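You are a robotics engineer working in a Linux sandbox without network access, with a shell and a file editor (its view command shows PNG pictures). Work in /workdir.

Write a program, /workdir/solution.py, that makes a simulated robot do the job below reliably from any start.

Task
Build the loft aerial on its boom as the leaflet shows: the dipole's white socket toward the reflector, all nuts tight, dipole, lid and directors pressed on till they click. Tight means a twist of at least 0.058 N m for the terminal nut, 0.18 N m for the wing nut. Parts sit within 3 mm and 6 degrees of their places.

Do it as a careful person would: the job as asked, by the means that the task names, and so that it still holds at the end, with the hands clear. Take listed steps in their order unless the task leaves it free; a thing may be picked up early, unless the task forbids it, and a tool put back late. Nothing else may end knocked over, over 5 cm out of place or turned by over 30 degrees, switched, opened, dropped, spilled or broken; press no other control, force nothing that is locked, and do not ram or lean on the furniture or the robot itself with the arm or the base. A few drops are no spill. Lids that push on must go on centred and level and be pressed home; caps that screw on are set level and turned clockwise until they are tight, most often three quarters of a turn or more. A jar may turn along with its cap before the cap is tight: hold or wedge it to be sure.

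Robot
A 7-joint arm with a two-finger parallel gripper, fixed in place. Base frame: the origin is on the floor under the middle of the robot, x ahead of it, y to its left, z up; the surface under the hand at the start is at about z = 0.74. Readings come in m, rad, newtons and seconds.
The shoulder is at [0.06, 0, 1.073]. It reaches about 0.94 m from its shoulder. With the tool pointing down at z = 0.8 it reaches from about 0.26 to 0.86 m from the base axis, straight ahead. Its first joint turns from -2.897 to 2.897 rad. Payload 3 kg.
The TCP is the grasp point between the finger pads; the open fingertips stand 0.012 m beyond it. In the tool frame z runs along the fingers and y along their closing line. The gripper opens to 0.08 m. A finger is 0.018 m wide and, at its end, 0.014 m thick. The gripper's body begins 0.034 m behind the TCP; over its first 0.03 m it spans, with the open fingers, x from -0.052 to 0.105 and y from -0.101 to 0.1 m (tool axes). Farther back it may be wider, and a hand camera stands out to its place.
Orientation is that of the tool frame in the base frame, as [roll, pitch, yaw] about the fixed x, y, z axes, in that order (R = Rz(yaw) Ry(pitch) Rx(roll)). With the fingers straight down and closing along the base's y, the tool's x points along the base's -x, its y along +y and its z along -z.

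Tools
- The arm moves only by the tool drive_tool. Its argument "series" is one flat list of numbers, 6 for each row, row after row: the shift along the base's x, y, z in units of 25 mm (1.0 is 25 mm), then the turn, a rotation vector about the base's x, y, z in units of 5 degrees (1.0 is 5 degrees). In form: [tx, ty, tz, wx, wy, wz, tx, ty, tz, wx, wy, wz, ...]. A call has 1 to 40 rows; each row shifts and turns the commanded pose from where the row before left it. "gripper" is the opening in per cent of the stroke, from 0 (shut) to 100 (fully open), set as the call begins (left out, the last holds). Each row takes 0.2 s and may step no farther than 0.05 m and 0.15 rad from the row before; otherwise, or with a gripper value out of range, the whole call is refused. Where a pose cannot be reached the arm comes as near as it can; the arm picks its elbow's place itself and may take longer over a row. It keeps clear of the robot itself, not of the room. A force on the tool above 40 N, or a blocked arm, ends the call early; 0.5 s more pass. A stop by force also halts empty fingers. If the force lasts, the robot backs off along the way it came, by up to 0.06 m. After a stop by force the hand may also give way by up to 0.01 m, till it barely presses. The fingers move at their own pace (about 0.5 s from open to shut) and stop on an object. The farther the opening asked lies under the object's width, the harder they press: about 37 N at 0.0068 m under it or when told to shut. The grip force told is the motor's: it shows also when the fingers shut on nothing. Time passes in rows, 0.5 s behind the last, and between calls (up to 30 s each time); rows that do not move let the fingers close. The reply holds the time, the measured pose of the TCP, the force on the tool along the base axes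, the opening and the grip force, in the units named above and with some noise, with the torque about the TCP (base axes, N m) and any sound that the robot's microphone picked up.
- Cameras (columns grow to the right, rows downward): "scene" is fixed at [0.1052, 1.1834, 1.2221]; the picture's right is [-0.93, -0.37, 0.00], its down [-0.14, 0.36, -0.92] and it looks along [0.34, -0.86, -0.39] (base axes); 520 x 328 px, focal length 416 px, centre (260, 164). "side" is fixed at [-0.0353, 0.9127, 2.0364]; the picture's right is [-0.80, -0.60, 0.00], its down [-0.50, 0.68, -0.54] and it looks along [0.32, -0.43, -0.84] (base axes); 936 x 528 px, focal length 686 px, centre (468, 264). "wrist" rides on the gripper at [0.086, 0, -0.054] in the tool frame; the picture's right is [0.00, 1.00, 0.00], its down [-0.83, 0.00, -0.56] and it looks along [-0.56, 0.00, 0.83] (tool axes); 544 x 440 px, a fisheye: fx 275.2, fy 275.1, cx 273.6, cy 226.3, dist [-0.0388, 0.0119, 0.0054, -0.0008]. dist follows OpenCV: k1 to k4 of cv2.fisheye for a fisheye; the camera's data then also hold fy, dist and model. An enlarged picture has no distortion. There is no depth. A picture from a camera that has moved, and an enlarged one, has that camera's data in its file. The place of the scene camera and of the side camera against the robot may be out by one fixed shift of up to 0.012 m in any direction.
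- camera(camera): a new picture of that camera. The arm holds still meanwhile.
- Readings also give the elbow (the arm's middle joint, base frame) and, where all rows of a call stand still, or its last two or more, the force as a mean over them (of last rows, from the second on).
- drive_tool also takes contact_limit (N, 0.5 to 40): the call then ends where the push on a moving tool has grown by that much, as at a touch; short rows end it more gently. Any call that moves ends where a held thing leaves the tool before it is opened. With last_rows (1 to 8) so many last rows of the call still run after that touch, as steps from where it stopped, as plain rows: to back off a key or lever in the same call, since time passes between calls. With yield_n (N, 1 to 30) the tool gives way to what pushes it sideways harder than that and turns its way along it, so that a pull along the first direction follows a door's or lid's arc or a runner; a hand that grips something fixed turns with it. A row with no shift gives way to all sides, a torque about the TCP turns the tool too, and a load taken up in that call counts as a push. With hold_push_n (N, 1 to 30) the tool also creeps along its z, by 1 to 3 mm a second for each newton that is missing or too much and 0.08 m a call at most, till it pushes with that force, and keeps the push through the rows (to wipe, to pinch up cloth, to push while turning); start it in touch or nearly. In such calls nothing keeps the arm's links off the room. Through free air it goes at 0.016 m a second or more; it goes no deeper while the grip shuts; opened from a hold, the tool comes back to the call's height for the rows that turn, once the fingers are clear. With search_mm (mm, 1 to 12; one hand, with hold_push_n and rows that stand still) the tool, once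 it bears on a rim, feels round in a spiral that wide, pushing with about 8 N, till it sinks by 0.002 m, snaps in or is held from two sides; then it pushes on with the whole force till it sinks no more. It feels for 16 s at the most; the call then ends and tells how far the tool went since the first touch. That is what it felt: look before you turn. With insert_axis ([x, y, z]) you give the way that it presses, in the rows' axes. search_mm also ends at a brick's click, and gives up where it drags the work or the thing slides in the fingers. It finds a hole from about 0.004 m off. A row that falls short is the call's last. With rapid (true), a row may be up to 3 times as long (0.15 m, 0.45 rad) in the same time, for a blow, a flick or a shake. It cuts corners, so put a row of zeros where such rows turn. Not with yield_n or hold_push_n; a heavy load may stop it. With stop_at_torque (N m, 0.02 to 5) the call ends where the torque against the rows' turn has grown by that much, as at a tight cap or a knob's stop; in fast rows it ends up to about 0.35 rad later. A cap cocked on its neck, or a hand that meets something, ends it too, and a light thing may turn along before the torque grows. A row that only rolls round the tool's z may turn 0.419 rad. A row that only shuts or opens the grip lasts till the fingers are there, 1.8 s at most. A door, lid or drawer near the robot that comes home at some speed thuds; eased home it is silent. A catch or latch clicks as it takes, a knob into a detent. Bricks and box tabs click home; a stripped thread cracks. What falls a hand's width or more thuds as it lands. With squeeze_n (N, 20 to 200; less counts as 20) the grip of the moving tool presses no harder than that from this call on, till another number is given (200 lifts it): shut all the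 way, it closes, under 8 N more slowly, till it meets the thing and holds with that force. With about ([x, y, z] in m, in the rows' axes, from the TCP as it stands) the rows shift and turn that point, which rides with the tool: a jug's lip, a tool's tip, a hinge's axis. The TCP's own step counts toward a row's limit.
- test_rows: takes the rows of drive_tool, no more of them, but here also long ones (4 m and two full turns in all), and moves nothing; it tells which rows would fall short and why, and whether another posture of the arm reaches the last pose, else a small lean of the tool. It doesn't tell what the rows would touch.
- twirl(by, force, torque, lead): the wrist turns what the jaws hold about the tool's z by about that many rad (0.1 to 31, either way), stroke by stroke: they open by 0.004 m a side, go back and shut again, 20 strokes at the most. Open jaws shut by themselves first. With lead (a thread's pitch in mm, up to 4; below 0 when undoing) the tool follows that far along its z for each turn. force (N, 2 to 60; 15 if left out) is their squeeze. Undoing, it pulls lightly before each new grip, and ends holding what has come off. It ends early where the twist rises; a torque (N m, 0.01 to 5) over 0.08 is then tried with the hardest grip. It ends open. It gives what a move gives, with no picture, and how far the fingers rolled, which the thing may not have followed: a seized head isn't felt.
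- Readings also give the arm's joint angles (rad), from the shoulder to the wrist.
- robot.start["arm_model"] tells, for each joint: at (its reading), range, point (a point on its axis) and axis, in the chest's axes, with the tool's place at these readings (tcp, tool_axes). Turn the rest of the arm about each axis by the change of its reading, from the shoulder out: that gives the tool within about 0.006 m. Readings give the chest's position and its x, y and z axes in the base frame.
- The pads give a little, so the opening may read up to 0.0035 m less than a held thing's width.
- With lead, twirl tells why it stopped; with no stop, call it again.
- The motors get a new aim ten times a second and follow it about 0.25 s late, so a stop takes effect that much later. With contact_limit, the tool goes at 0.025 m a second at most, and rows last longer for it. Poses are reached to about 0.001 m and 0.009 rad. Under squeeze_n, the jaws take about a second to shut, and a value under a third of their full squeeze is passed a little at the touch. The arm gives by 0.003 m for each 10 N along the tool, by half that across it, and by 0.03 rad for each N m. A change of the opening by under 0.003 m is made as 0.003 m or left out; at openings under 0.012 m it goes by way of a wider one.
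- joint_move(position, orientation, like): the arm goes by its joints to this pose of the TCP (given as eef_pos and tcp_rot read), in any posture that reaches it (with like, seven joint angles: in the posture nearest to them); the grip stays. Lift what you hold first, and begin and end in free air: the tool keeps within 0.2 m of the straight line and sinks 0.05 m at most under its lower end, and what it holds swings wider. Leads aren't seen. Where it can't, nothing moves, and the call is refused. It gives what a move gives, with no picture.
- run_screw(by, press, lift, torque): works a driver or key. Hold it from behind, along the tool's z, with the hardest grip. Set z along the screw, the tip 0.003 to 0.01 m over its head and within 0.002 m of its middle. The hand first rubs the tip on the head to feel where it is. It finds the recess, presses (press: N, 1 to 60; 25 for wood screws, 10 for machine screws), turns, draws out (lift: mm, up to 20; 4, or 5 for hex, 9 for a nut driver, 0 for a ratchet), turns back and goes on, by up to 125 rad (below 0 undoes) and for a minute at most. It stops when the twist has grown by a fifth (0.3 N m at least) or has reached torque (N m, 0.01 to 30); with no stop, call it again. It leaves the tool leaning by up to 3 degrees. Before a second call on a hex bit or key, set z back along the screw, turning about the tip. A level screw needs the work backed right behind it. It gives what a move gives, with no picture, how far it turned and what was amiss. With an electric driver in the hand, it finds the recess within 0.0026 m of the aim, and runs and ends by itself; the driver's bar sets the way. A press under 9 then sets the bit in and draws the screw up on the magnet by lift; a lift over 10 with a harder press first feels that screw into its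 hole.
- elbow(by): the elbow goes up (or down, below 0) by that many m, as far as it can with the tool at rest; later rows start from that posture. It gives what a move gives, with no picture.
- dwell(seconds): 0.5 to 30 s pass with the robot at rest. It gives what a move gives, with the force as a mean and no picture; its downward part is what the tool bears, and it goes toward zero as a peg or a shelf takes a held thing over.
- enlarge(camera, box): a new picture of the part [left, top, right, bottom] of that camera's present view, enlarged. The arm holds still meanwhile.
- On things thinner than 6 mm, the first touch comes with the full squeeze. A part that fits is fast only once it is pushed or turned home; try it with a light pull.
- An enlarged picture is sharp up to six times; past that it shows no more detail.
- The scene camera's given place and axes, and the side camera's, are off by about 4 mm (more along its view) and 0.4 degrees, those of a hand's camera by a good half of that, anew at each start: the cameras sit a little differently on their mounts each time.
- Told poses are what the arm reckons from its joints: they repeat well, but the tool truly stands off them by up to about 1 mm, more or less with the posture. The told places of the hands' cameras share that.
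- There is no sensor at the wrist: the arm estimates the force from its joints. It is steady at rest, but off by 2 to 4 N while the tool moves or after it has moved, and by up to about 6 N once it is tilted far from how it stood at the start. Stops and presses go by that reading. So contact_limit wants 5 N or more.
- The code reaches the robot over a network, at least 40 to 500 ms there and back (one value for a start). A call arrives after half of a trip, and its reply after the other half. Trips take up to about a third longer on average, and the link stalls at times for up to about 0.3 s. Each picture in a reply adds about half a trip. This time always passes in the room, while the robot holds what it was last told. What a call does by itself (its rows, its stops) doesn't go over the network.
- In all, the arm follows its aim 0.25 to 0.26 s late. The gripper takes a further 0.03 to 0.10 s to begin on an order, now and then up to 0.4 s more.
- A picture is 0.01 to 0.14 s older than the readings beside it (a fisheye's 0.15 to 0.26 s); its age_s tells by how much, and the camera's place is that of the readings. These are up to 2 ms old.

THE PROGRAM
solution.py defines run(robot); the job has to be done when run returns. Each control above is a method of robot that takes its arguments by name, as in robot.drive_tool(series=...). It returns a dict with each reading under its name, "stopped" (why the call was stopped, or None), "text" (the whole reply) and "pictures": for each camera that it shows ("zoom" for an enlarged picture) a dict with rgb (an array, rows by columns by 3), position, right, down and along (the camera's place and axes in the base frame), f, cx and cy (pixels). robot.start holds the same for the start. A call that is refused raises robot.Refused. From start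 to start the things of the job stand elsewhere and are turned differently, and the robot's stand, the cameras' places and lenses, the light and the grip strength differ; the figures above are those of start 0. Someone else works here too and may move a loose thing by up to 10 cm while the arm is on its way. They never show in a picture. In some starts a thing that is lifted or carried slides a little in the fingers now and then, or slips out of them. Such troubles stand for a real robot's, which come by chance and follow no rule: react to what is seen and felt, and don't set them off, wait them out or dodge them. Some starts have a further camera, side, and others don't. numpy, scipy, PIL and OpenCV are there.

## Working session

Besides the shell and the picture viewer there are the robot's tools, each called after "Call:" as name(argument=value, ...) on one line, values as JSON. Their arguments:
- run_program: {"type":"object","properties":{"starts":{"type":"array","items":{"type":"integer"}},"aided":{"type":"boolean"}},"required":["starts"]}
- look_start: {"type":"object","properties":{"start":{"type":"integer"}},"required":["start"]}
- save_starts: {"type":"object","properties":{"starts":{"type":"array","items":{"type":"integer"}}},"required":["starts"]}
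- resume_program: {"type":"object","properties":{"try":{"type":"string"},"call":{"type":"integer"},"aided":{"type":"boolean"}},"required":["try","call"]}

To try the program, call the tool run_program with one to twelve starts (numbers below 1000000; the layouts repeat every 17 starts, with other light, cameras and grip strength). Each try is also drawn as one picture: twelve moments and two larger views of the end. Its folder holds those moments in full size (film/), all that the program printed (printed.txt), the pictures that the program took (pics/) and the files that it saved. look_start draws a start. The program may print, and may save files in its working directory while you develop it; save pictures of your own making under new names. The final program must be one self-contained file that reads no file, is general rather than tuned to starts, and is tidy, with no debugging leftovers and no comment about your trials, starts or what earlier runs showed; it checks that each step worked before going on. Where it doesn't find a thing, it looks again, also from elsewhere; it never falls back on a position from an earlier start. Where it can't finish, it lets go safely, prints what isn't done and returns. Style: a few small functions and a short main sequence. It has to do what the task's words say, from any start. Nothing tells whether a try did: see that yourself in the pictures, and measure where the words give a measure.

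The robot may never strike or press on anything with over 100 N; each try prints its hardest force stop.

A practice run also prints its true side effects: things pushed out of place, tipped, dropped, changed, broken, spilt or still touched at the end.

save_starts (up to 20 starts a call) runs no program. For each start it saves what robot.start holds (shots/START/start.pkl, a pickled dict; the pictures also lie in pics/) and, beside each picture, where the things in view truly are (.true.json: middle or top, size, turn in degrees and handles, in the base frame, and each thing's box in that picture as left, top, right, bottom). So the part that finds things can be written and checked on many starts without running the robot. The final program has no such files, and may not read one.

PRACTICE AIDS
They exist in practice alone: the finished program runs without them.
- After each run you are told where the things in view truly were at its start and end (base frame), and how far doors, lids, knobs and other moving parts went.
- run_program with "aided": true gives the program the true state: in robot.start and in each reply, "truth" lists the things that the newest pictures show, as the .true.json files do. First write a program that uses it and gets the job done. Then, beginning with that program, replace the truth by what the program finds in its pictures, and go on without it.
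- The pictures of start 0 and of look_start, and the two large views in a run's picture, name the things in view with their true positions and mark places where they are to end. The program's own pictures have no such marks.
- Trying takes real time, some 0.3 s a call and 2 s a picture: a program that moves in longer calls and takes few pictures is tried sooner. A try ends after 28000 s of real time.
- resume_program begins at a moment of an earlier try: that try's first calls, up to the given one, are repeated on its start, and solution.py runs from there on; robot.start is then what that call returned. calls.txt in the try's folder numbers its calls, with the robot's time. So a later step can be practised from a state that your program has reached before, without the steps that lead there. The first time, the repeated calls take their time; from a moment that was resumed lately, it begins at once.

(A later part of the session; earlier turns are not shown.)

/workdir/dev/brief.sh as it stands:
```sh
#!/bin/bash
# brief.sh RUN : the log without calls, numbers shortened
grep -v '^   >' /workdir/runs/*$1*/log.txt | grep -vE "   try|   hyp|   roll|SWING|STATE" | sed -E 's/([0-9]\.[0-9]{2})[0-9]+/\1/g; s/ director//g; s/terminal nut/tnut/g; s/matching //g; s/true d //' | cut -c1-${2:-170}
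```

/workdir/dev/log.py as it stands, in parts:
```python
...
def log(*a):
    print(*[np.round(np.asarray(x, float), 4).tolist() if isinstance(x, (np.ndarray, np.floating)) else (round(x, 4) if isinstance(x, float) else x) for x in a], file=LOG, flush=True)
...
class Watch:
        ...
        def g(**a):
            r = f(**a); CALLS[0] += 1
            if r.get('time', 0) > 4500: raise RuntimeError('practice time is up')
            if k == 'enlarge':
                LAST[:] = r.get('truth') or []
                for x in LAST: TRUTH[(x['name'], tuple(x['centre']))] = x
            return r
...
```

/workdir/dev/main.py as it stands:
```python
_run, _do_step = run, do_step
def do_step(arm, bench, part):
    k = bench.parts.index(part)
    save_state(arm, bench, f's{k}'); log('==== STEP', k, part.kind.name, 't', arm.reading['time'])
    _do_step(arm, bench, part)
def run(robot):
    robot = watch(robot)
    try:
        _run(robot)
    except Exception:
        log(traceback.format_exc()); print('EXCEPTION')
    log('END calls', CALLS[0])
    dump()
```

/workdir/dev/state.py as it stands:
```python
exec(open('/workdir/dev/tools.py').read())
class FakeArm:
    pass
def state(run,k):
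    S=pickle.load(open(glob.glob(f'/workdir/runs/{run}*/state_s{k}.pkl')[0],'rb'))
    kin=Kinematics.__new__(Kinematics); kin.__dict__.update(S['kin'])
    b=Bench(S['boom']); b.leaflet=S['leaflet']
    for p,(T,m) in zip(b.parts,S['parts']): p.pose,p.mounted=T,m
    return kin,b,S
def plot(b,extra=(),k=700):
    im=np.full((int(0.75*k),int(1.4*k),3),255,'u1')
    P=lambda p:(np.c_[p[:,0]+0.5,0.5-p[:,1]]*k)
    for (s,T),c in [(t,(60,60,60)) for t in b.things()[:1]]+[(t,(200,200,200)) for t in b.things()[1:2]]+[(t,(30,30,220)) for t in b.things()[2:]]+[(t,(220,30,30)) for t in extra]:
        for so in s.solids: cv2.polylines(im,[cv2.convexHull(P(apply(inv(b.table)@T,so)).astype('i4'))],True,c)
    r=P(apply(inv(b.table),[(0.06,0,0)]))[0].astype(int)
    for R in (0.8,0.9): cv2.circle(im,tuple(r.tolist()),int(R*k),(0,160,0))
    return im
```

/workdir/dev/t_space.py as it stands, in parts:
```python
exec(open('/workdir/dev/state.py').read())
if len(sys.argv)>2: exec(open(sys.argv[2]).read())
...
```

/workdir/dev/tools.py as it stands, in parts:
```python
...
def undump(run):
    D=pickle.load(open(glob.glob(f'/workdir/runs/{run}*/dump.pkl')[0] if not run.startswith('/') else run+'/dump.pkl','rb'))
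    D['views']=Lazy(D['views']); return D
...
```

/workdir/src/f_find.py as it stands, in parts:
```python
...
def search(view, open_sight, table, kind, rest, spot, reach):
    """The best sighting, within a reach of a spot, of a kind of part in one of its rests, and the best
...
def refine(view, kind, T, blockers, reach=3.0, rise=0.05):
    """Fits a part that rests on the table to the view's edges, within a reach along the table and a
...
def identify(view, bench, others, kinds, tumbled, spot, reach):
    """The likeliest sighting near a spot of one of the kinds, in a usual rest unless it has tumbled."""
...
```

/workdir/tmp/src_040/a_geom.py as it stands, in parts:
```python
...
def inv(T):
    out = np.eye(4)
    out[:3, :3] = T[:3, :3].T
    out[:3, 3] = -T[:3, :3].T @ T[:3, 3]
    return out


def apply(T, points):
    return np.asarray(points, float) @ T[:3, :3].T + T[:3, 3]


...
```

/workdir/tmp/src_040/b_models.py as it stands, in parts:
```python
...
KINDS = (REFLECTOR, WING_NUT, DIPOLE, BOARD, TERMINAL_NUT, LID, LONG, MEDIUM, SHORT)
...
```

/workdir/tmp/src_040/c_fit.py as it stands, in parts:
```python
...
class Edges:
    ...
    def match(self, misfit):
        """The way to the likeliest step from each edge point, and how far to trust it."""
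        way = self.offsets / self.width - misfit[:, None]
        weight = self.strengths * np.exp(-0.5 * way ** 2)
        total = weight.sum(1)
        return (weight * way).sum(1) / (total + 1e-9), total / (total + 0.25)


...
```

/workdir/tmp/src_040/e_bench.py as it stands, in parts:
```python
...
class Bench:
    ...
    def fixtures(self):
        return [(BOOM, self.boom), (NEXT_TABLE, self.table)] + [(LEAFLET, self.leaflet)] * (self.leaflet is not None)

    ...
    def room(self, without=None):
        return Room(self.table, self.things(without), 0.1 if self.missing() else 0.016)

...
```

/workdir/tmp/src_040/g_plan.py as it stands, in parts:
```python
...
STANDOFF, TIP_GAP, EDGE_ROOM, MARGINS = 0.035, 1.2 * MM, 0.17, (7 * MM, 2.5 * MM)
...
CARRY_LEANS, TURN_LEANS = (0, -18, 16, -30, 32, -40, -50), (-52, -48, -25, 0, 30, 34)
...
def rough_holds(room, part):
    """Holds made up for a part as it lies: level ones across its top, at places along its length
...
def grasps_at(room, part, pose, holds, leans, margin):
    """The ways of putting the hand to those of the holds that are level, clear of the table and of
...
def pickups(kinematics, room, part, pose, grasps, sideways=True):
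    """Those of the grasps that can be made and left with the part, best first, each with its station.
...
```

```bash
cd /workdir; grep -c crack runs/040*/log.txt | tr '\n' ' ' | sed 's/runs.040_start//g; s/.log.txt//g'; echo; for r in 277 279 282; do echo "=== $r"; dev/brief.sh 040_start$r 150 | grep -v "^survey\|   where\|^seat\|   space\|FORGET\|^found" | grep -B4 -A1 "TROUBLE.*\(missed\|fell\|come up\)" | head -40; done; grep "passed its limit" runs/040_start2{79,82}/log.txt | cut -c12-150
```

```text
274:0 275:0 276:0 277:0 278:0 279:0 280:0 281:0 282:0 283:0 284:0 285:0 
=== 277
locate 24 board as board True q 0.92 sight 0.99 edges 0.99 moved 0.16 up 1.0 [[1.2, 0.0, 0.1] tilt 0 yaw -25.0 vs 155.1]
PREP board hold rough twist 34.44 margin 0.00 lean -40.0 -40.0 to [0.17, -0.15] tilt [0.0, 0.0]
standoff 25 0.99 [-0.47, -1.27, 0.0] 0.03 [[0.7, -1.3, 0.1] tilt 0 yaw -25.0 vs 155.1]
gripped 0.0 43.69 [-0.26, 0.04, 0.43]
TROUBLE the grip on the board missed
locate 27 board as board True q 0.89 sight 0.99 edges 0.99 moved 0.75 up 1.0 [[0.7, -0.3, 0.1] tilt 0 yaw -33.0 vs 147.2]
PREP board hold rough twist 27.82 margin 0.00 lean -50.0 -50.0 to [0.41, -0.15] tilt [0.0, 0.0]
   by joints [1.04, 0.44, 0.12, 1.97, 0.09, 0.85, -2.38] [1.38, 0.60, -0.05, 2.19, -2.03, 0.64, -0.38]
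standoff 28 1.0 [-0.02, -0.13, 0.0] 0.24 [[0.7, -0.4, 0.1] tilt 0 yaw -33.0 vs 147.4]
gripped 0.0 40.45 [0.17, -0.03, 0.30]
TROUBLE the grip on the board missed
   by joints [1.35, 0.38, -0.00, 2.33, -1.91, 0.64, -0.54] [1.56, -0.00, 0.03, 2.47, -1.18, 0.81, -0.95]
--
PREP board hold rough twist 27.97 margin 0.00 lean -50.0 -50.0 to [0.41, -0.15] tilt [0.0, 0.0]
   by joints [1.01, 0.49, 0.23, 1.88, -0.17, 0.95, -3.19] [1.38, 0.60, -0.05, 2.19, -2.04, 0.64, -0.37]
standoff 31 0.99 [-0.26, 0.09, 0.0] 0.16 [[0.9, -0.6, 0.1] tilt 0 yaw -33.0 vs 147.5]
gripped 0.0 40.47 [0.37, 0.33, -0.39]
TROUBLE the grip on the board missed
   by joints [1.36, 0.37, -0.01, 2.33, -1.91, 0.64, -0.53] [1.56, -0.00, 0.03, 2.47, -1.19, 0.80, -0.96]
=== 279
locate 19 board as board True q 0.92 sight 0.99 edges 1.0 moved 3.75 up 1.0 [[0.1, 1.7, 0.2] tilt 0 yaw -156.0 vs 24.0]
PREP board hold rough twist 39.82 margin 0.00 lean 32.0 32.0 to [-0.12, 0.20] tilt [0.0, 0.0]
standoff 20 0.99 [0.44, -0.60, 0.0] 0.15 [[0.6, 1.1, 0.2] tilt 0 yaw -156.0 vs 24.2]
gripped 0.0 46.22 [0.17, -0.52, 0.93]
TROUBLE the grip on the board missed
locate 22 board as board True q 0.91 sight 0.99 edges 1.0 moved 0.90 up 1.0 [[0.6, 1.0, 0.2] tilt 0 yaw 158.0 vs 158.1]
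--
locate 25 lid as lid True q 0.96 sight 0.99 edges 0.98 moved 0.60 up 1.0 [[0.5, 2.1, 0.4] tilt 0 yaw -85.0 vs 94.9]
PREP lid hold rough twist 33.89 margin 0.00 lean -30.0 -30.0 to [0.21, -0.13] tilt [0.0, 0.0]
standoff 26 0.99 [1.39, -1.29, 0.0] 0.04 [[1.9, 0.8, 0.4] tilt 0 yaw -85.0 vs 94.9]
gripped 47.5 59.23 [0.50, -0.53, -1.00]
TROUBLE a move fell short (stopped in row 2: the force on the tool changed by as much as was asked)
locate 33 lid as lid True q 0.88 sight 0.99 edges 1.0 moved 0.85 up 0.0 [[0.4, 1.7, 0.2] tilt 90 yaw -60.0 vs -59.6]
=== 282
locate 15 wing nut as wing nut True q 0.91 sight 0.99 edges 0.97 moved 1.18 up 0.0 [[1.5, 0.1, 0.2] tilt 90 yaw 111.0 vs 110.9]
PREP wing nut hold rough twist 49.94 margin 0.00 lean -40.0 -40.0 to [0.20, -0.13] tilt [90.0, 90.0]
standoff 16 0.99 [-0.49, -1.52, 0.0] 0.14 [[1.0, -1.4, 0.2] tilt 90 yaw 111.0 vs 111.0]
gripped 0.0 33.76 [0.01, 0.07, 0.72]
TROUBLE the grip on the wing nut missed
   by joints [1.39, 0.22, -0.18, 2.53, -1.97, 0.42, -0.54] [1.38, -0.06, 0.01, 2.37, -0.50, 0.97, -1.07]
--
PREP wing nut hold rough twist 45.36 margin 0.00 lean -50.0 -50.0 to [0.18, -0.13] tilt [90.0, 90.0]
   by joints [1.44, 0.22, -0.03, 2.59, -1.74, 0.66, -0.45] [1.06, 0.50, 0.11, 2.41, -2.62, 0.69, -0.20]
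standoff 19 0.92 [-0.05, -0.68, 0.0] 0.06 [[1.2, -1.5, 0.2] tilt 90 yaw 160.0 vs 160.3]
gripped 2.2 30.82 [2.61, -2.07, 13.29]
TROUBLE the wing nut did not come up with the hand
   by joints [1.00, 0.36, 0.15, 2.47, -2.59, 0.61, -0.26] [1.06, 0.50, 0.11, 2.41, -2.62, 0.69, -0.20]
art279/log.txt:   > 153.5 drive_tool {'series': 4, 'gripper': 0.0, 'squeeze_n': 60} p [0.4457, 0.1943, 0.7563] F [-0.8, -1.2, -0.8] Tz -0.1
art279/log.txt:   > 263.2 drive_tool {'series': 9} p [0.4634, 0.2478, 0.882] F [0.8, -0.3, -0.2] Tz -0.23 w 0.0475 40.1 stopped in row 8: t
art279/log.txt:   > 676.5 drive_tool {'series': 5, 'hold_push_n': 6, 'search_mm': 3} p [0.3215, 0.4137, 0.8453] F [-3.7, -4.2, 2.6] Tz -0.2
art282/log.txt:   > 160.6 drive_tool {'series': 4, 'gripper': 0.0, 'squeeze_n': 60} p [0.2717, 0.443, 0.7683] F [-2.0, -0.8, 4.6] Tz -0.12 
art282/log.txt:   > 167.5 drive_tool {'series': 2} p [0.2681, 0.44, 0.8031] F [-1.7, 1.1, -0.9] Tz 0.12 w 0.0022 35.2 stopped in row 2: the
```

```bash
cd /workdir; dev/brief.sh 040_start279 150 | grep -E "^PREP|^locate|TROUBLE" | head -12; cat > tmp/a.py <<'EOF'
exec(open('/workdir/dev/state.py').read())
for run in ('040_start279','039_start262'):
    kin,b,S=state(run,0); p=b.parts[3]; room=b.room(p)
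    print(run,apply(inv(b.table),p.middle))
    for m in MARGINS:
        G=grasps_at(room,p,p.pose,p.kind.holds,CARRY_LEANS,m)
        print(m,len(G),[(p.kind.holds.index(g.hold),round(np.degrees(np.arcsin(-s.tool[2,0])))) for g,s in pickups(kin,room,p,p.pose,G)])
    R=list(rough_holds(room,p)); print([(round(h.width*1000),round(h.twist)) for h in R])
EOF
python3 tmp/a.py
```

```text
locate 15 wing nut as wing nut True q 0.93 sight 0.99 edges 0.97 moved 2.98 up 0.0 [[1.0, 1.5, 0.3] tilt 90 yaw 159.0 vs 158.7]
locate 16 dipole as dipole True q 0.91 sight 0.99 edges 0.69 moved 1.51 up 1.0 [[-0.5, 1.4, 0.4] tilt 0 yaw 130.0 vs 130.3]
PREP dipole hold 0 twist 0.0 margin 0.00 lean -18.0 -18.0 to [-0.17, -0.05] tilt [0.0, 0.0]
locate 18 dipole as dipole True q 0.94 sight 0.99 edges 0.70 moved 0.93 up 1.0 [[-0.1, 1.4, 0.4] tilt 0 yaw 110.0 vs 110.6]
locate 19 board as board True q 0.92 sight 0.99 edges 1.0 moved 3.75 up 1.0 [[0.1, 1.7, 0.2] tilt 0 yaw -156.0 vs 24.0]
PREP board hold rough twist 39.82 margin 0.00 lean 32.0 32.0 to [-0.12, 0.20] tilt [0.0, 0.0]
TROUBLE the grip on the board missed
locate 22 board as board True q 0.91 sight 0.99 edges 1.0 moved 0.90 up 1.0 [[0.6, 1.0, 0.2] tilt 0 yaw 158.0 vs 158.1]
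PREP board hold rough twist 24.18 margin 0.00 lean -18.0 -18.0 to [-0.12, 0.20] tilt [0.0, 0.0]
locate 24 board as board True q 0.90 sight 0.99 edges 0.97 moved 2.68 up 1.0 [[-1.3, 1.5, 0.2] tilt 0 yaw 115.0 vs 115.0]
locate 25 lid as lid True q 0.96 sight 0.99 edges 0.98 moved 0.60 up 1.0 [[0.5, 2.1, 0.4] tilt 0 yaw -85.0 vs 94.9]
PREP lid hold rough twist 33.89 margin 0.00 lean -30.0 -30.0 to [0.21, -0.13] tilt [0.0, 0.0]
040_start279 [ 0.2333 -0.0603  0.0068]
0.007 25 []
0.0025 24 []
[(63, 63), (56, 56), (46, 40), (40, 23), (35, 8), (34, 5), (39, 21), (43, 33), (53, 51), (62, 62), (59, 60), (58, 58), (64, 64), (64, 64), (52, 50), (41, 25), (35, 7), (34, 5), (40, 24), (51, 49), (64, 64), (64, 64), (59, 59), (58, 58), (62, 62), (56, 56), (44, 34), (40, 23), (34, 7), (34, 5), (38, 17), (44, 34), (53, 52), (63, 63), (59, 60), (58, 58)]
039_start262 [ 0.2338 -0.0606  0.0068]
0.007 25 []
0.0025 24 []
[(63, 63), (56, 56), (46, 40), (40, 23), (35, 9), (34, 5), (39, 21), (43, 33), (53, 51), (62, 62), (59, 60), (58, 58), (64, 64), (64, 64), (52, 50), (41, 25), (35, 7), (34, 5), (40, 24), (51, 49), (64, 64), (64, 64), (59, 59), (58, 58), (62, 62), (56, 56), (44, 34), (40, 24), (34, 7), (34, 5), (38, 17), (44, 34), (53, 52), (63, 63), (59, 60), (58, 58)]
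```

```bash
cd /workdir; cat > tmp/bite.py <<'EOF'
exec(open('/workdir/dev/state.py').read())
import re
rows=[]
for d in sorted(glob.glob('runs/039_*')+glob.glob('runs/040_*'))[int(sys.argv[1])::2]:
    L=open(d+'/log.txt').read().split('\n'); V=None
    for i,l in enumerate(L):
        if not(l.startswith('PREP') and 'rough' in l): continue
        j=next((j for j in range(i+1,len(L)) if L[j].startswith(('gripped','TROUBLE'))))
        if L[j].startswith('TROUBLE'): continue
        so=next((x for x in L[i:j] if x.startswith('standoff')),None)
        loc=next(x for x in L[i::-1] if x.startswith('locate'))
        if not so: continue
        V=V or undump(d[5:])['views']; kin,b,S=state(d[5:],0)
        kind=next(k for k in KINDS if l[5:].startswith(k.name))
        v=V[int(so.split()[1])]; vl=V[int(loc.split()[1])]
        p=next(np.array(eval(re.search(r' p (\[.*?\])',x)[1])) for x in L[j::-1] if 'contact_limit' in x)
        tool=v.tool.copy(); tool[:3,3]=p
        dv=vl.camera[:3,:3]@np.r_[(np.array(vl.rgb.shape[1::-1])/2-vl.centre)/vl.f,1]; spot=vl.eye+dv*(0.75-vl.eye[2])/dv[2]
        f=identify(vl,b,b.fixtures(),(kind,),[],spot,0.02)
        pose=max((refine(v,kind,f.pose,b.fixtures(),r,1.5) for r in (2,4.5)),key=lambda x:x[1])[0]
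        q=apply(inv(tool)@pose,np.vstack([kind.shape.cloud,kind.shape.points]))*1000
        depth=np.minimum(8.65-np.abs(q[:,0]),8-q[:,2]); depth[q[:,2]<-20]=-9
        nxt=next((x for x in L[j:] if x.startswith(('TROUBLE','PREP','MOUNT'))),'')
        m=re.match(r'PREP (\w+).*twist (\S+) margin (\S+) lean (\S+)',l)
        print(d[-3:],m[1][:5],'tw %.0f l %.0f'%(float(m[2]),float(m[4])),L[j].split()[1],L[j].split()[2][:4],'max %.1f'%depth.max(),[round(np.ptp(q[depth>t,1])) if (depth>t).any() else 0 for t in (-3,0,2,4)],' '.join(nxt.split()[-2:]) if nxt.startswith('TROUBLE') else '',flush=True)
EOF
export OMP_NUM_THREADS=1; (python3 tmp/bite.py 0 > tmp/a.txt & python3 tmp/bite.py 1 > tmp/b.txt; wait); sort -k2,2 tmp/a.txt tmp/b.txt
```

```text
257 blue tw 23 l -40 0.0 14.7 max 5.8 [13, 11, 9, 7] director missed
257 blue tw 23 l -50 0.0 15.3 max 7.4 [16, 13, 11, 9] director missed
257 blue tw 25 l -50 6.6 16.1 max 5.4 [15, 11, 8, 5] 
257 blue tw 27 l -50 0.0 16.8 max 4.7 [15, 11, 7, 2] director missed
274 blue tw 76 l -40 60.4 63.2 max 3.4 [63, 62, 5, 0] 
285 dipol tw 14 l -18 34.9 40.9 max 8.6 [43, 41, 40, 38] the hand
285 dipol tw 7 l 0 35.3 39.0 max 8.6 [41, 39, 39, 37] the hand
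262 lid tw 33 l -30 49.0 58.8 max 8.6 [62, 59, 59, 58] the stop))
270 lid tw 46 l -50 49.1 65.6 max 8.6 [66, 63, 59, 59] 
279 lid tw 34 l -30 47.5 59.2 max 8.6 [61, 59, 58, 58] was asked)
260 match tw 20 l -18 13.3 36.9 max 7.3 [34, 16, 16, 16] 
271 match tw 24 l -30 13.3 39.4 max 6.5 [34, 16, 16, 16] 
277 match tw 28 l -50 0.0 40.4 max -1.5 [30, 0, 0, 0] board missed
277 match tw 28 l -50 0.0 40.4 max -1.8 [35, 0, 0, 0] board missed
277 match tw 34 l -40 0.0 43.6 max -1.2 [27, 0, 0, 0] board missed
279 match tw 40 l 32 0.0 46.2 max 2.8 [32, 10, 2, 0] board missed
272 red tw 7 l -30 19.4 24.1 max -8.5 [0, 0, 0, 0] 
257 termi tw 12 l -30 12.9 16.9 max 6.1 [17, 16, 14, 11] 
266 termi tw 25 l -18 19.6 21.2 max 7.5 [21, 21, 20, 19] 
271 termi tw 26 l 0 20.1 21.6 max -5.1 [0, 0, 0, 0] 
272 termi tw 21 l -18 13.0 20.2 max 7.2 [20, 20, 20, 17] 
283 termi tw 25 l -18 19.8 21.2 max 6.9 [21, 21, 20, 18] 
285 termi tw 21 l 0 12.8 20.9 max 8.6 [21, 21, 21, 20] 
267 wing tw 52 l -40 30.6 33.4 max 6.7 [33, 32, 31, 11] 
282 wing tw 45 l -50 2.2 30.8 max 6.4 [31, 27, 26, 24] the hand
282 wing tw 50 l -40 0.0 33.7 max 6.0 [32, 27, 20, 10] nut missed
283 wing tw 5 l 0 14.4 16.1 max 8.6 [21, 15, 14, 12] 
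284 wing tw 52 l -40 29.7 33.4 max 6.9 [33, 32, 31, 12] 
```

```bash
cd /workdir && ls && cat dev/final.sh && cat dev/build.sh && wc -l src/*.py && diff -r src tmp/src_040 && echo same
```

```text
__pycache__
dev
pics
runs
shots
solution.py
src
start0
tmp
#!/bin/bash
# final.sh : builds the tidy solution.py (no log lines)
cd /workdir
cat src/[a-y]_*.py | grep -vE '^\s*(if .*: )?log\(' > solution.py
python3 -m py_compile solution.py && wc -l solution.py
grep -nE '\blog\(|check\(|VIEWS' solution.py | grep -v 'np.log'
python3 -m pyflakes solution.py 2>/dev/null
#!/bin/bash
# build.sh main.py : joins the sources and a main part into solution.py
cd /workdir; cat src/[a-y]_*.py "$@" > solution.py; python3 -m py_compile solution.py && wc -l solution.py
   162 src/a_geom.py
   180 src/b_models.py
   176 src/c_fit.py
   193 src/d_arm.py
   176 src/e_bench.py
   305 src/f_find.py
   296 src/g_plan.py
   258 src/h_handle.py
   176 src/i_mount.py
    68 src/j_main.py
  1990 total
same
```

```bash
cd /workdir && bash dev/final.sh; sed -n 1,520p solution.py
```

```text
1965 solution.py
"""Builds the loft aerial on its boom, in the order of the leaflet.

Every part has a small solid model. Parts are found by their colours in pictures of the hand's
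camera and measured by fitting the model's edges, on the table and again between the fingers.
Grasps are chosen by testing a model of hand and arm against the models of all that was found.
"""
import contextlib
import functools
import itertools
import re
import time

import cv2
import numpy as np
from scipy.ndimage import gaussian_filter
from scipy.spatial import ConvexHull, cKDTree
from scipy.spatial.transform import Rotation

MM = 0.001
X, Y, Z = np.eye(3)


# ---------------------------------------------------------------- poses (4 x 4 matrices)

def shift(x=0.0, y=0.0, z=0.0):
    T = np.eye(4)
    T[:3, 3] = x, y, z
    return T


def turn(axis, degrees):
    T = np.eye(4)
    T[:3, :3] = Rotation.from_rotvec(np.radians(degrees) * np.asarray(axis, float)).as_matrix()
    return T


def nudge(step):
    """The pose given by a shift and a rotation vector."""
    T = shift(*step[:3])
    T[:3, :3] = Rotation.from_rotvec(step[3:6]).as_matrix()
    return T


def inv(T):
    out = np.eye(4)
    out[:3, :3] = T[:3, :3].T
    out[:3, 3] = -T[:3, :3].T @ T[:3, 3]
    return out


def apply(T, points):
    return np.asarray(points, float) @ T[:3, :3].T + T[:3, 3]


def rotvec(T):
    return Rotation.from_matrix(T[:3, :3]).as_rotvec()


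def gap(A, B):
    """Distance (m) and angle (degrees) between two poses."""
    return np.linalg.norm(A[:3, 3] - B[:3, 3]), np.degrees(np.linalg.norm(rotvec(inv(A) @ B)))


def heading(v):
    return np.degrees(np.arctan2(v[1], v[0]))


def wrap(degrees):
    return (degrees + 180) % 360 - 180


def raised(T, z):
    return shift(z=max(0.0, z - T[2, 3])) @ T


def pointing_down(point, yaw, lean=0.0):
    """A tool pose. At yaw 0 the camera is on the -x side; a positive lean lowers the camera."""
    return shift(*point) @ turn(Z, yaw) @ turn(Y, 180 - lean)


# ---------------------------------------------------------------- solid models

def box(x, y, z):
    return np.array(list(itertools.product(x, y, z)), float)


def rod(a, b, radius, sides=32):
    a, b = np.array(a, float), np.array(b, float)
    u = np.cross(b - a, X if abs((b - a)[0]) < 0.9 * np.linalg.norm(b - a) else Z)
    v = np.cross(b - a, u)
    angles = np.linspace(0, 2 * np.pi, sides, endpoint=False)[:, None]
    ring = np.cos(angles) * u / np.linalg.norm(u) + np.sin(angles) * v / np.linalg.norm(v)
    return np.vstack([a + radius * ring, b + radius * ring])


def post(x, y, z, radius):
    return rod((x, y, z[0]), (x, y, z[1]), radius)


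def plate(outline, y):
    """A flat solid with this outline in x and z."""
    return np.array([(x, side, z) for x, z in outline for side in y], float)


class Shape:
    """A union of convex solids, each given as (colour, corner points in mm)."""

    def __init__(self, solids, spacing=1.0):
        self.colours = np.array([colour for colour, _ in solids])
        self.solids = [points * MM for _, points in solids]
        self.corners = np.vstack(self.solids)
        self.low, self.high = self.corners.min(0), self.corners.max(0)
        hulls = [ConvexHull(points) for points in self.solids]
        planes = [np.unique(hull.equations.round(7), axis=0) for hull in hulls]
        self.planes = np.vstack(planes)
        self.first_plane = np.cumsum([0] + [len(p) for p in planes[:-1]])
        edges = [edge_points(hull, spacing * MM) for hull in hulls]
        self.points, self.tangents, self.face_a, self.face_b = np.vstack(edges).transpose(1, 0, 2)
        self.edge_colours = np.repeat(self.colours, [len(e) for e in edges])
        self.sharp = (self.face_a * self.face_b).sum(1) < 0.85
        grain = max(4, 4 * spacing) * MM
        surface = np.vstack([self.corners, self.points] + [face_points(hull, 0.7 * grain) for hull in hulls])
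        self.cloud = surface[np.unique((surface / grain).round(), axis=0, return_index=True)[1]]

    def clearance(self, points, most):
        """How far the nearest of the points stays outside, up to a most."""
        for axis in (2, 0, 1):
            points = points[(points[:, axis] > self.low[axis] - most) & (points[:, axis] < self.high[axis] + most)]
        heights = points @ self.planes[:, :3].T + self.planes[:, 3]
        return np.maximum.reduceat(heights, self.first_plane, axis=1).min(initial=most)

    def hides(self, points, eye, margin=-0.05 * MM):
        """For each point, whether the shape lies between it and the eye."""
        near = (points @ self.planes[:, :3].T + self.planes[:, 3] - margin).astype(np.float32)
        slope = (self.planes[:, :3] @ eye + self.planes[:, 3] - margin).astype(np.float32) - near
        crossing = -near / np.where(slope == 0, 1e-12, slope)
        enter = np.maximum.reduceat(np.where(slope < 0, crossing, 0), self.first_plane, axis=1)
        leave = np.minimum.reduceat(np.where(slope >= 0, crossing, 1), self.first_plane, axis=1)
        return (np.maximum(enter, 0) < np.minimum(leave, 1)).any(1)


def edge_points(hull, spacing):
    """Points along a hull's edges, each with its tangent and the normals on both sides."""
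    found, run = [], 0.0
    normals = hull.equations[:, :3]
    for i, neighbours in enumerate(hull.neighbors):
        for k, j in enumerate(neighbours):
            if j > i and normals[i] @ normals[j] < 0.99999:
                a, b = hull.points[np.delete(hull.simplices[i], k)]
                length = np.linalg.norm(b - a)
                run += length / spacing
                count, run = int(run), run % 1
                found += [(a + (b - a) * (n + 0.5) / count, (b - a) / length, normals[i], normals[j])
                          for n in range(count)]
    return np.array(found).reshape(-1, 4, 3)


def face_points(hull, spacing):
    triangles = hull.points[hull.simplices]
    areas = np.linalg.norm(np.cross(triangles[:, 1] - triangles[:, 0], triangles[:, 2] - triangles[:, 0]), axis=1)
    triangles = np.repeat(triangles, (areas / spacing ** 2).astype(int), axis=0)
    return np.einsum("ni,nij->nj", np.random.default_rng(0).dirichlet(np.ones(3), len(triangles)), triangles)


# ---------------------------------------------------------------- the aerial, the leaflet and the hand (mm)

SIDES = (-1, 1)
LOOKS_LIKE = {"black": "light", "yellow": "gold"}
TABLE_Z, BOOM_HEIGHT = 0.7404, 0.08
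WALL_X, WALL_Y, TABLE_FRONT = 0.845, 0.50, -0.22
DIPOLE_X, TERMINAL_Y = 80, 19
DIRECTOR_X = (140, 190, 240, 290, 340, 390, 440)


def boom_shape():
    """Origin at the foot of the stud, x toward the directors."""
    solids = [("light", box((-58.5, 454.5), (-7.3, 7.3), (-14.8, 0))), ("light", post(0, 0, (-1, 10.5), 3))]
    solids += [("black", box(x, (-7.5, 7.5), (-15, 0.1))) for x in ((-61, -58.5), (454.5, 457))]
    solids += [("light", post(x, 0, (-1, 4.3), 2.5)) for x in (DIPOLE_X,) + DIRECTOR_X]
    for x in (39.5, 364.5):
        solids += [("foot", box((x - 19.6, x + 19.6), (-34.6, 34.6), (-80, -75.6))),
                   ("foot", post(x, 0, (-76, -15), 11))]
    return Shape(solids, 1.5)


def reflector_shape():
    """Origin under the bracket's hole, where it rests on the boom."""
    solids = [("light", box((-43, 17), (-9.7, 9.7), (0, 2))), ("hole", post(0, 0, (1.9, 2.05), 3.9))]
    solids += [("mirror", box((-44.8, -42.8), (-120, 120), (z, z + 9.8))) for z in (20.2, 40.2)]
    solids += [("mirror", box((-44.8, -42.8), (-22, 22), (0, 50)))]
    for s in SIDES:
        solids += [("mirror", box((-43, 17), (7.8 * s, 9.7 * s), (-12, 1))),
                   ("light", box((-43, -17.3), (12 * s, 120 * s), (-40, -38.4)))]
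        solids += [("mirror", box((-44.8, -42.8), (12 * s, 120 * s), (z, z + 9.8))) for z in (-40, -19.9, 0.1)]
        solids += [("mirror", box((-44.8, -42.8), (a * s, b * s), (-40, 50))) for a, b in ((9, 22), (111, 120))]
    return Shape(solids, 1.5)


def wing_nut_shape():
    wing = np.array([(6.4, 1.1), (11.5, 3.3), (17.1, 12), (16, 17.7), (11.5, 17.9), (6.4, 9.7)])
    return Shape([("gold", post(0, 0, (0, 9.2), 6.9))]
                 + [("gold", plate(wing * (s, 1), (-1.5, 1.5))) for s in SIDES], 0.5)


def dipole_shape():
    """Origin where it rests on the boom; the socket points along -x."""
    solids = [("black", box((-23.8, 23.8), (-34.8, 34.8), (0, 12))),
              ("black", box((-21.7, 21.7), (-32.7, 32.7), (11, 15))), ("light", rod((-23, 0, 7), (-38, 0, 7), 5))]
    arc = [(16 * np.cos(a), 102 + 16 * np.sin(a)) for a in np.linspace(0, np.pi, 5)]
    for s in SIDES:
        solids += [("black", box((-20, 20), (7.8 * s, 11 * s), (-12, 1))),
                   ("gold", post(0, TERMINAL_Y * s, (14, 24), 2)),
                   ("tube", rod((16 * s, -102, 8), (16 * s, 102, 8), 4, sides=8))]
        solids += [("tube", rod((a[0], s * a[1], 8), (b[0], s * b[1], 8), 4, sides=8)) for a, b in zip(arc, arc[1:])]
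    return Shape(solids, 1.0)


def board_shape():
    solids = [("green", box((-16, 16), (-28, 28), (0, 1.6))), ("coil", box((-7, 7), (-5, 5), (1, 13.6)))]
    return Shape(solids + [("hole", post(0, TERMINAL_Y * s, (-0.05, 1.65), 2.85)) for s in SIDES], 0.7)


def terminal_nut_shape():
    return Shape([("gold", post(0, 0, (0, 5), 5.1)), ("gold", post(0, 0, (3.8, 18.2), 7.1)),
                  ("hole", post(0, 0, (-0.05, 18.25), 2.2))], 0.5)


def lid_shape():
    """The thin second solid stands for the rim of its opening."""
    return Shape([("light", box((-23.8, 23.8), (-34.8, 34.8), (0, 30))),
                  ("light", box((-21.8, 21.8), (-32.8, 32.8), (-0.05, 0.1)))], 1.0)


def director_shape(colour, length):
    """Origin where it rests on the boom; the rod lies along y."""
    solids = [(colour, box((-9.9, 9.9), (-11.9, 11.9), (0, 16.7)))]
    solids += [(colour, box((-9.9, 9.9), (7.9 * s, 11.9 * s), (-12, 0))) for s in SIDES]
    for s in SIDES:
        joint = (0, s * (length / 2 - 4), 10.8)
        solids += [("tube", rod((0, 11 * s, 10.8), joint, 4, sides=8)), (colour, rod(joint, (0, s * length / 2, 10.8), 4.5, sides=12))]
    return Shape(solids, 0.8)


def leaflet_shape():
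    """Origin in the middle of its lower edge; it leans back along x."""
    return Shape([("paper", plate(((0, 0), (1, 4), (147, 269), (149, 268), (3, 0)), (-210, 210))),
                  ("prop", plate(((10, 0), (135, 240), (193, 0)), (-170, 170))),
                  ("prop", box((3, 193), (-218, 218), (0, 1)))], 3.0)


def finger_shape():
    """What the camera sees of a finger, with its pad's face at y = 0."""
    return Shape([("pad", box((-8.65, 8.65), (-0.3, 9.1), (-7.5, 7.5))),
                  ("finger", box((-8.65, 8.65), (9.1, 14), (-7.5, 7.5))),
                  ("shank", np.vstack([box((-8.65, 8.65), (8, 15), (-7.5,)), box((-10, 10), (19, 33), (-27,))]))], 0.4)


@functools.lru_cache(maxsize=None)
def hand_shape(opening, seen=False):
    """The room that the hand takes up, in the tool's frame, or just what of it the camera sees."""
    y, solids = opening / 2, [box((-21, 21), (-103, 103), (-50, -34.5))]
    for s in SIDES:
        solids += [box((-9, 9), (s * y, s * (y + 15)), (-7.5, 9 if seen else 12)),
                   np.vstack([box((-9, 9), (s * y, s * (y + 15)), (-4,)),
                              box((-10, 10), (s * (y + 8), s * (y + (32 if seen else 25.5))), (-22, -34))])]
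    if not seen:
        solids += [box((-32, 32), (-104, 104), (-115, -50)), box((-52, 52), (-90, 90), (-165, -115)),
                   plate(((94, -47), (115, -76), (95, -90), (73, -61)), (-16, 16)),
                   box((30, 90), (-8, 8), (-105, -68)), box((-53, -30), (-30, 30), (-90, -43))]
    return Shape([("hand", solid) for solid in solids], 20.0)


BOOM, LEAFLET, FINGER = boom_shape(), leaflet_shape(), finger_shape()
FLOOR = Shape([("floor", box((-600, 900), (-900, 1000 * TABLE_FRONT), (-1, 0)))], 200.0)
NEXT_TABLE = Shape([("clutter", box((-560, -420), (-200, 85), (0, 25)))], 3.0)


class Hold:
    """A place for the TCP on a part and the axis that the fingers close along. A firm hold serves
    for mounting. To clear the table, the hand may take it higher by its slack. In a rough hold the
    part may turn as the fingers close, by about its twist."""

    def __init__(self, point, axis, width, firm=False, slack=4.5, twist=0.0):
        self.point, self.axis, self.width = np.array(point) * MM, axis, width * MM
        self.firm, self.slack, self.twist, self.rough = firm, slack * MM, twist, bool(twist)


class Kind:
    """A kind of part. Its rests are the ways it can lie on a table: upright, then tipped ever
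    farther; the first few are usual. Its twins are the turns about its upright that leave it the same."""

    def __init__(self, name, shape, colour, holds=(), tips=(), usual=1, twins=(0, 180)):
        self.name, self.shape, self.colour, self.holds, self.usual = name, shape, colour, holds, usual
        self.twins = [turn(Z, angle) for angle in twins]
        self.middle = (shape.low + shape.high) / 2
        self.radius = np.linalg.norm(shape.corners - self.middle, axis=1).max()
        self.rests = [self.resting(T) for T in (np.eye(4), *tips)]

    def resting(self, T):
        """The turned part with its middle over the origin and its lowest point at z = 0."""
        return shift(*-apply(T, self.middle)[:2], -apply(T, self.shape.corners)[:, 2].min()) @ T


def director_kind(colour, length):
    holds = [Hold((0, 0, z), X, 19.8, firm=True) for z in (13, 23)]
    holds += [Hold((17 * s, 0, 3.2), Y, 23.8, slack=2.5) for s in SIDES]
    holds += [Hold((0, 0, z), Y, 23.8, slack=6.5) for z in (-4.5, -9)]
    holds += [Hold((0, y * s, 10.8), axis, 8, slack=10) for y in (25, 42, length / 2 - 6) for s in SIDES for axis in (X, Z)]
    return Kind(f"{colour} director", director_shape(colour, length), LOOKS_LIKE.get(colour, colour), holds,
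                tips=[turn(Y, 90), turn(Y, 180)], usual=2)


REFLECTOR = Kind("reflector", reflector_shape(), "light", tips=[turn(Y, 39), turn(Y, -90)], twins=(0,), holds=[
    Hold((-43.8, 0, 38), X, 2, firm=True), Hold((0, 0, -4), Y, 19.4, slack=10),
    *(Hold((-43.8, 45 * s, 45), X, 2) for s in SIDES)])
WING_NUT = Kind("wing nut", wing_nut_shape(), "gold", usual=5,
                tips=[turn(X, 90) @ turn(Z, roll) for roll in (0, 18.5, -18.5)] + [turn(X, 121)], holds=[
    Hold((0, 0, 15.5), Y, 13.8, firm=True), Hold((0, 0, 14.5), X, 34.2, slack=14), Hold((0, 0, 6.6), Z, 13.3, slack=10),
    *(Hold((-2.3 * s, 0, 10.5), turn(Y, 38 * s)[:3, 0], 30.3, slack=10) for s in SIDES)])
DIPOLE = Kind("dipole", dipole_shape(), "light", tips=[turn(Y, a) for a in (90, 158, 197.5)], twins=(0,), holds=[
    Hold((0, 0, 10), Y, 69.6, firm=True), Hold((-35, 0, 7), Y, 10, slack=10), Hold((-40, 0, 9), Y, 10),
    *(Hold((0, y * s, 8), X, width) for y, width in ((22, 47.6), (48, 40), (66, 40), (82, 40)) for s in SIDES)])
BOARD = Kind("matching board", board_shape(), "green", tips=[turn(Y, 127), turn(X, 152.5), turn(Y, 180)], holds=[
    Hold((0, 0, 15), X, 14, firm=True), Hold((0, 0, 17), Y, 10),
    Hold((0, 0, 0.8), X, 32, slack=8), Hold((0, 0, 0.8), Y, 56, slack=8)])
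TERMINAL_NUT = Kind("terminal nut", terminal_nut_shape(), "gold", tips=[turn(X, 90), turn(X, 180)], usual=2,
                    twins=range(0, 360, 30), holds=[
    *(Hold((0, 0, 24.7), turn(Z, angle)[:3, 0], 14, firm=True) for angle in range(0, 180, 30)),
    Hold((0, 0, 11), X, 14, slack=10), Hold((0, 0, 9), Z, 18, slack=10)])
LID = Kind("lid", lid_shape(), "light", tips=[turn(Y, 90), turn(X, 90), turn(Y, 180)], holds=[
    Hold((0, 0, 22), X, 47.6, firm=True), Hold((0, 0, 22), Y, 69.6, slack=10),
    *(Hold((0, 22 * s, 22), X, 47.6, slack=10) for s in SIDES)])
LONG, MEDIUM, SHORT = director_kind("red", 170), director_kind("yellow", 150), director_kind("blue", 130)
KINDS = (REFLECTOR, WING_NUT, DIPOLE, BOARD, TERMINAL_NUT, LID, LONG, MEDIUM, SHORT)
LOOK_ALIKES = ((LONG,), (SHORT,), (BOARD,), (MEDIUM, WING_NUT, TERMINAL_NUT), (LID, DIPOLE, REFLECTOR))
SHEET = Kind("leaflet", LEAFLET, "paper", twins=(0,))

# The leaflet's steps: each kind with its seat in the boom's frame.
STEPS = [(kind, shift(*np.array(seat) * MM)) for kind, seat in (
    (REFLECTOR, (0, 0, 0)), (WING_NUT, (0, 0, 2)), (DIPOLE, (DIPOLE_X, 0, 0)), (BOARD, (DIPOLE_X, 0, 16)),
    *((TERMINAL_NUT, (DIPOLE_X, TERMINAL_Y * s, 17.6)) for s in SIDES), (LID, (DIPOLE_X, 0, 12)),
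    *zip([LONG] * 2 + [MEDIUM] * 2 + [SHORT] * 3, [(x, 0, 0) for x in DIRECTOR_X]))]


# ---------------------------------------------------------------- pictures

COLOURS = ("light", "paper", "gold", "red", "blue", "green")
VAGUE = ("tube", "coil", "prop", "shank", "hand")


def ramp(value, start, end):
    return np.clip((value - start) / (end - start), 0, 1)


def near_glare(white, gold, size):
    """Where brass mirrors a lamp: the white patches on it, up to size pixels across, with their yellow halos."""
    count, labels, stats, _ = cv2.connectedComponentsWithStats(np.uint8(white > 0.5))
    touches = np.bincount(labels[cv2.dilate(gold, np.ones((5, 5))) > 0.5], minlength=count) > 3
    glare = np.uint8(touches & (stats[:, 2:4].max(1) < size) & (stats[:, 4] > size ** 2 / 40))[labels]
    return cv2.dilate(glare, np.ones((int(size / 8) * 2 + 1,) * 2)) > 0


def colour_maps(rgb, table_colour, glare_size):
    """How much each pixel looks like each of COLOURS, judged by its hue against the table's."""
    red, green, blue = np.moveaxis(np.log(rgb + 8) - np.log(table_colour + 8), -1, 0)
    u, v = red - green, blue - green
    greyer, yellower = 0.62 * v - 0.79 * u, -0.62 * u - 0.79 * v
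    light = ramp(greyer, 0.06, 0.13) * ramp(greyer, 0.36, 0.28) * ramp(np.abs(yellower), 0.12, 0.07)
    bright = ramp(np.minimum(red, blue), 0.4, 0.65)
    white = bright * ramp(yellower, 0.11, 0.06)
    paper = cv2.morphologyEx(ramp(green - np.median(green), 0.3, 0.6), cv2.MORPH_CLOSE, np.ones((15, 15)))
    gold = ramp(yellower, 0.04, 0.11) * ramp(u, -0.26, -0.2)
    gold = np.where(near_glare(white, gold, glare_size), np.maximum(bright, gold * ramp(yellower, 0.13, 0.2)), gold)
    return np.dstack([np.maximum(light, white), paper, gold, ramp(u, 0.12, 0.28) * ramp(v, -0.3, -0.2),
                      ramp(v, 0.2, 0.3), ramp(u, -0.25, -0.4) * ramp(v, 0.1, 0.03)]).astype(np.float32)


class View:
    """An enlarged (undistorted) picture of the hand's camera with the poses that go with it."""

    def __init__(self, picture, tool, opening, table_colour=None):
        self.rgb, self.tool, self.opening = picture["rgb"], tool, opening
        self.f, self.centre = picture["f"], np.array([picture["cx"], picture["cy"]]) - 0.5
        self.camera = self.told = camera_pose(picture)
        self.smooth = cv2.GaussianBlur(self.rgb.astype(np.float32), (0, 0), 0.9)
        self.middle_colour = np.median(self.smooth[::4, ::4], axis=(0, 1))
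        self.colours = colour_maps(self.smooth, self.middle_colour if table_colour is None else table_colour,
                                   4 + 0.026 * self.f / (self.eye[2] - TABLE_Z))
        self.layers = np.dstack([self.smooth, 100 * self.colour("gold"), 100 * self.colour("paper")]).astype(np.float32)

    eye = property(lambda self: self.camera[:3, 3])

    def colour(self, name):
        return self.colours[..., COLOURS.index(name)]

    def project(self, points):
        q = apply(inv(self.camera), points)
        return self.centre + self.f * q[..., :2] / np.maximum(q[..., 2:], 1e-3)

    def shows(self, pixels, border=3):
        return ((pixels > border) & (pixels < np.array(self.rgb.shape[1::-1]) - 1 - border)).all(-1)

    def fingers(self):
        return [(FINGER, self.tool @ turn(Z, a) @ shift(y=self.opening / 2)) for a in (0, 180)]

    def hand(self):
        return [(hand_shape(round(self.opening / MM), seen=True), self.tool)]

    def top_view(self, image, frame, cells):
        """An image of this view laid onto the plane z = 0 of a frame (rows y, columns x)."""
        grid = np.stack(np.meshgrid(cells, cells, [0.0]), -1)[:, :, 0]
        return cv2.remap(image, self.project(apply(frame, grid)).astype(np.float32), None, cv2.INTER_LINEAR)

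    def uncovered(self, things, margin=2):
        """1 where the picture shows none of the things, else 0."""
        mask = np.ones(self.rgb.shape[:2], np.float32)
        for shape, T in things:
            for solid in shape.solids:
                points = apply(T, solid)
                if apply(inv(self.camera), points)[:, 2].max() > 0.01:
                    fill(mask, self.project(points), 0)
        return cv2.erode(mask, np.ones((2 * margin + 1,) * 2))


def fill(image, pixels, value):
    cv2.fillConvexPoly(image, cv2.convexHull((np.clip(pixels, -3e4, 3e4) * 8).astype(np.int32)), value, shift=3)


def camera_pose(picture):
    T = shift(*picture["position"])
    T[:3, :3] = Rotation.from_matrix(np.column_stack([picture[k] for k in ("right", "down", "along")])).as_matrix()
    return T


# ---------------------------------------------------------------- fitting models to a picture's edges

def outline(view, shape, T, blockers, limit=500):
    """Indices of the shape's edge points that the view shows. Of brass only the rim counts."""
    eye = apply(inv(T), view.eye)
    sight = eye - shape.points
    front_a, front_b = (shape.face_a * sight).sum(1) > 0, (shape.face_b * sight).sum(1) > 0
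    crease = shape.sharp & front_a & (shape.edge_colours != "gold")
    index = np.flatnonzero(((front_a != front_b) | crease) & ~np.isin(shape.edge_colours, VAGUE))
    index = index[view.shows(view.project(apply(T, shape.points[index])))]
    index = index[::len(index) // (3 * limit) + 1]
    index = index[~shape.hides(shape.points[index], eye)]
    index = index[np.unique(view.project(apply(T, shape.points[index])) // 4, axis=0, return_index=True)[1]]
    for other, pose in blockers:
        local = apply(inv(pose) @ T, shape.points[index])
        index = index[~other.hides(local, apply(inv(pose), view.eye), 0.5 * MM)]
    return index


class Edges:
    """The steps in brightness or colour found across each visible model edge, within three widths."""

    def __init__(self, view, shape, T, blockers, width):
        index = outline(view, shape, T, blockers)
        self.points = shape.points[index]
        self.pixels = view.project(apply(T, self.points))
        along = view.project(apply(T, self.points + 0.1 * MM * shape.tangents[index])) - self.pixels
        along /= np.linalg.norm(along, axis=1, keepdims=True) + 1e-9
        self.normals = along[:, ::-1] * (1, -1)
        self.offsets = self.strengths = np.zeros((0, 1))
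        self.width = 1.0
        if len(index):
            self.width = max(1.0, width * view.f / np.median(np.linalg.norm(apply(T, self.points) - view.eye, axis=1)))
            reach = int(3 * self.width) + 2
            gold, paper = (shape.edge_colours[index] == name for name in ("gold", "paper"))
            layers = np.column_stack([~(gold | paper)] * 3 + [gold, paper])[:, None]
            self.search(view, along, np.arange(-reach, reach + 1), layers)

    def search(self, view, along, steps, layers):
        line = self.pixels[:, None] + steps[:, None] * self.normals[:, None]
        profile = layers * sum(cv2.remap(view.layers, (line + k * along[:, None]).astype(np.float32), None,
                                         cv2.INTER_LINEAR, borderMode=cv2.BORDER_REPLICATE) for k in (-2, 0, 2)) / 3
        slope = np.linalg.norm(profile[:, 2:] - profile[:, :-2], axis=2)
        before, here, after = slope[:, :-2], slope[:, 1:-1], slope[:, 2:]
        peak = (here > before) & (here >= after)
        self.offsets = steps[2:-2] + peak * 0.5 * (after - before) / (np.abs(2 * here - before - after) + 1e-6)
        contrast = (here / (profile[:, 2:-2].sum(2) / 3 + np.where(layers[..., 0], 40, 150))) ** 2
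        self.strengths = peak * contrast / (contrast + 0.15 ** 2)

    def misfit(self, view, T):
        """How far each edge point has moved across its edge, in widths."""
        return ((view.project(apply(T, self.points)) - self.pixels) * self.normals).sum(1) / self.width

    def match(self, misfit):
        """The way to the likeliest step from each edge point, and how far to trust it."""
        way = self.offsets / self.width - misfit[:, None]
        weight = self.strengths * np.exp(-0.5 * way ** 2)
        total = weight.sum(1)
        return (weight * way).sum(1) / (total + 1e-9), total / (total + 0.25)


def fit(scene, spread, widths, start=0.0):
    """Finds the parameters for which scene(parameters), a list of (view, shape, pose, blockers),
    lies best on the pictures' edges, looking for them within ever smaller widths (mm). Returns them
    with the share of edge points that found an edge."""
    spread = np.asarray(spread, float)
    values = np.zeros(len(spread)) + start
    for width in widths:
        edges = [Edges(*item, width * MM) for item in scene(values)]

        def misfits(at):
            return [e.misfit(view, T) for e, (view, _, T, _) in zip(edges, scene(at))]

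        here = np.concatenate(misfits(values))
        if len(here) < 10:
            return values, 0.0
        slopes = np.column_stack([(np.concatenate(misfits(values + 0.01 * step)) - here) / 0.01
                                  for step in np.diag(spread)])
        for _ in range(6):
            way, trust = np.hstack([e.match(m) for e, m in zip(edges, misfits(values))])
            weighted = slopes.T * trust / 9
            values = values + spread * np.linalg.solve(weighted @ slopes + np.eye(len(spread)),
                                                       weighted @ way - values / spread)
    return values, float(np.mean(trust > 0.4))
```

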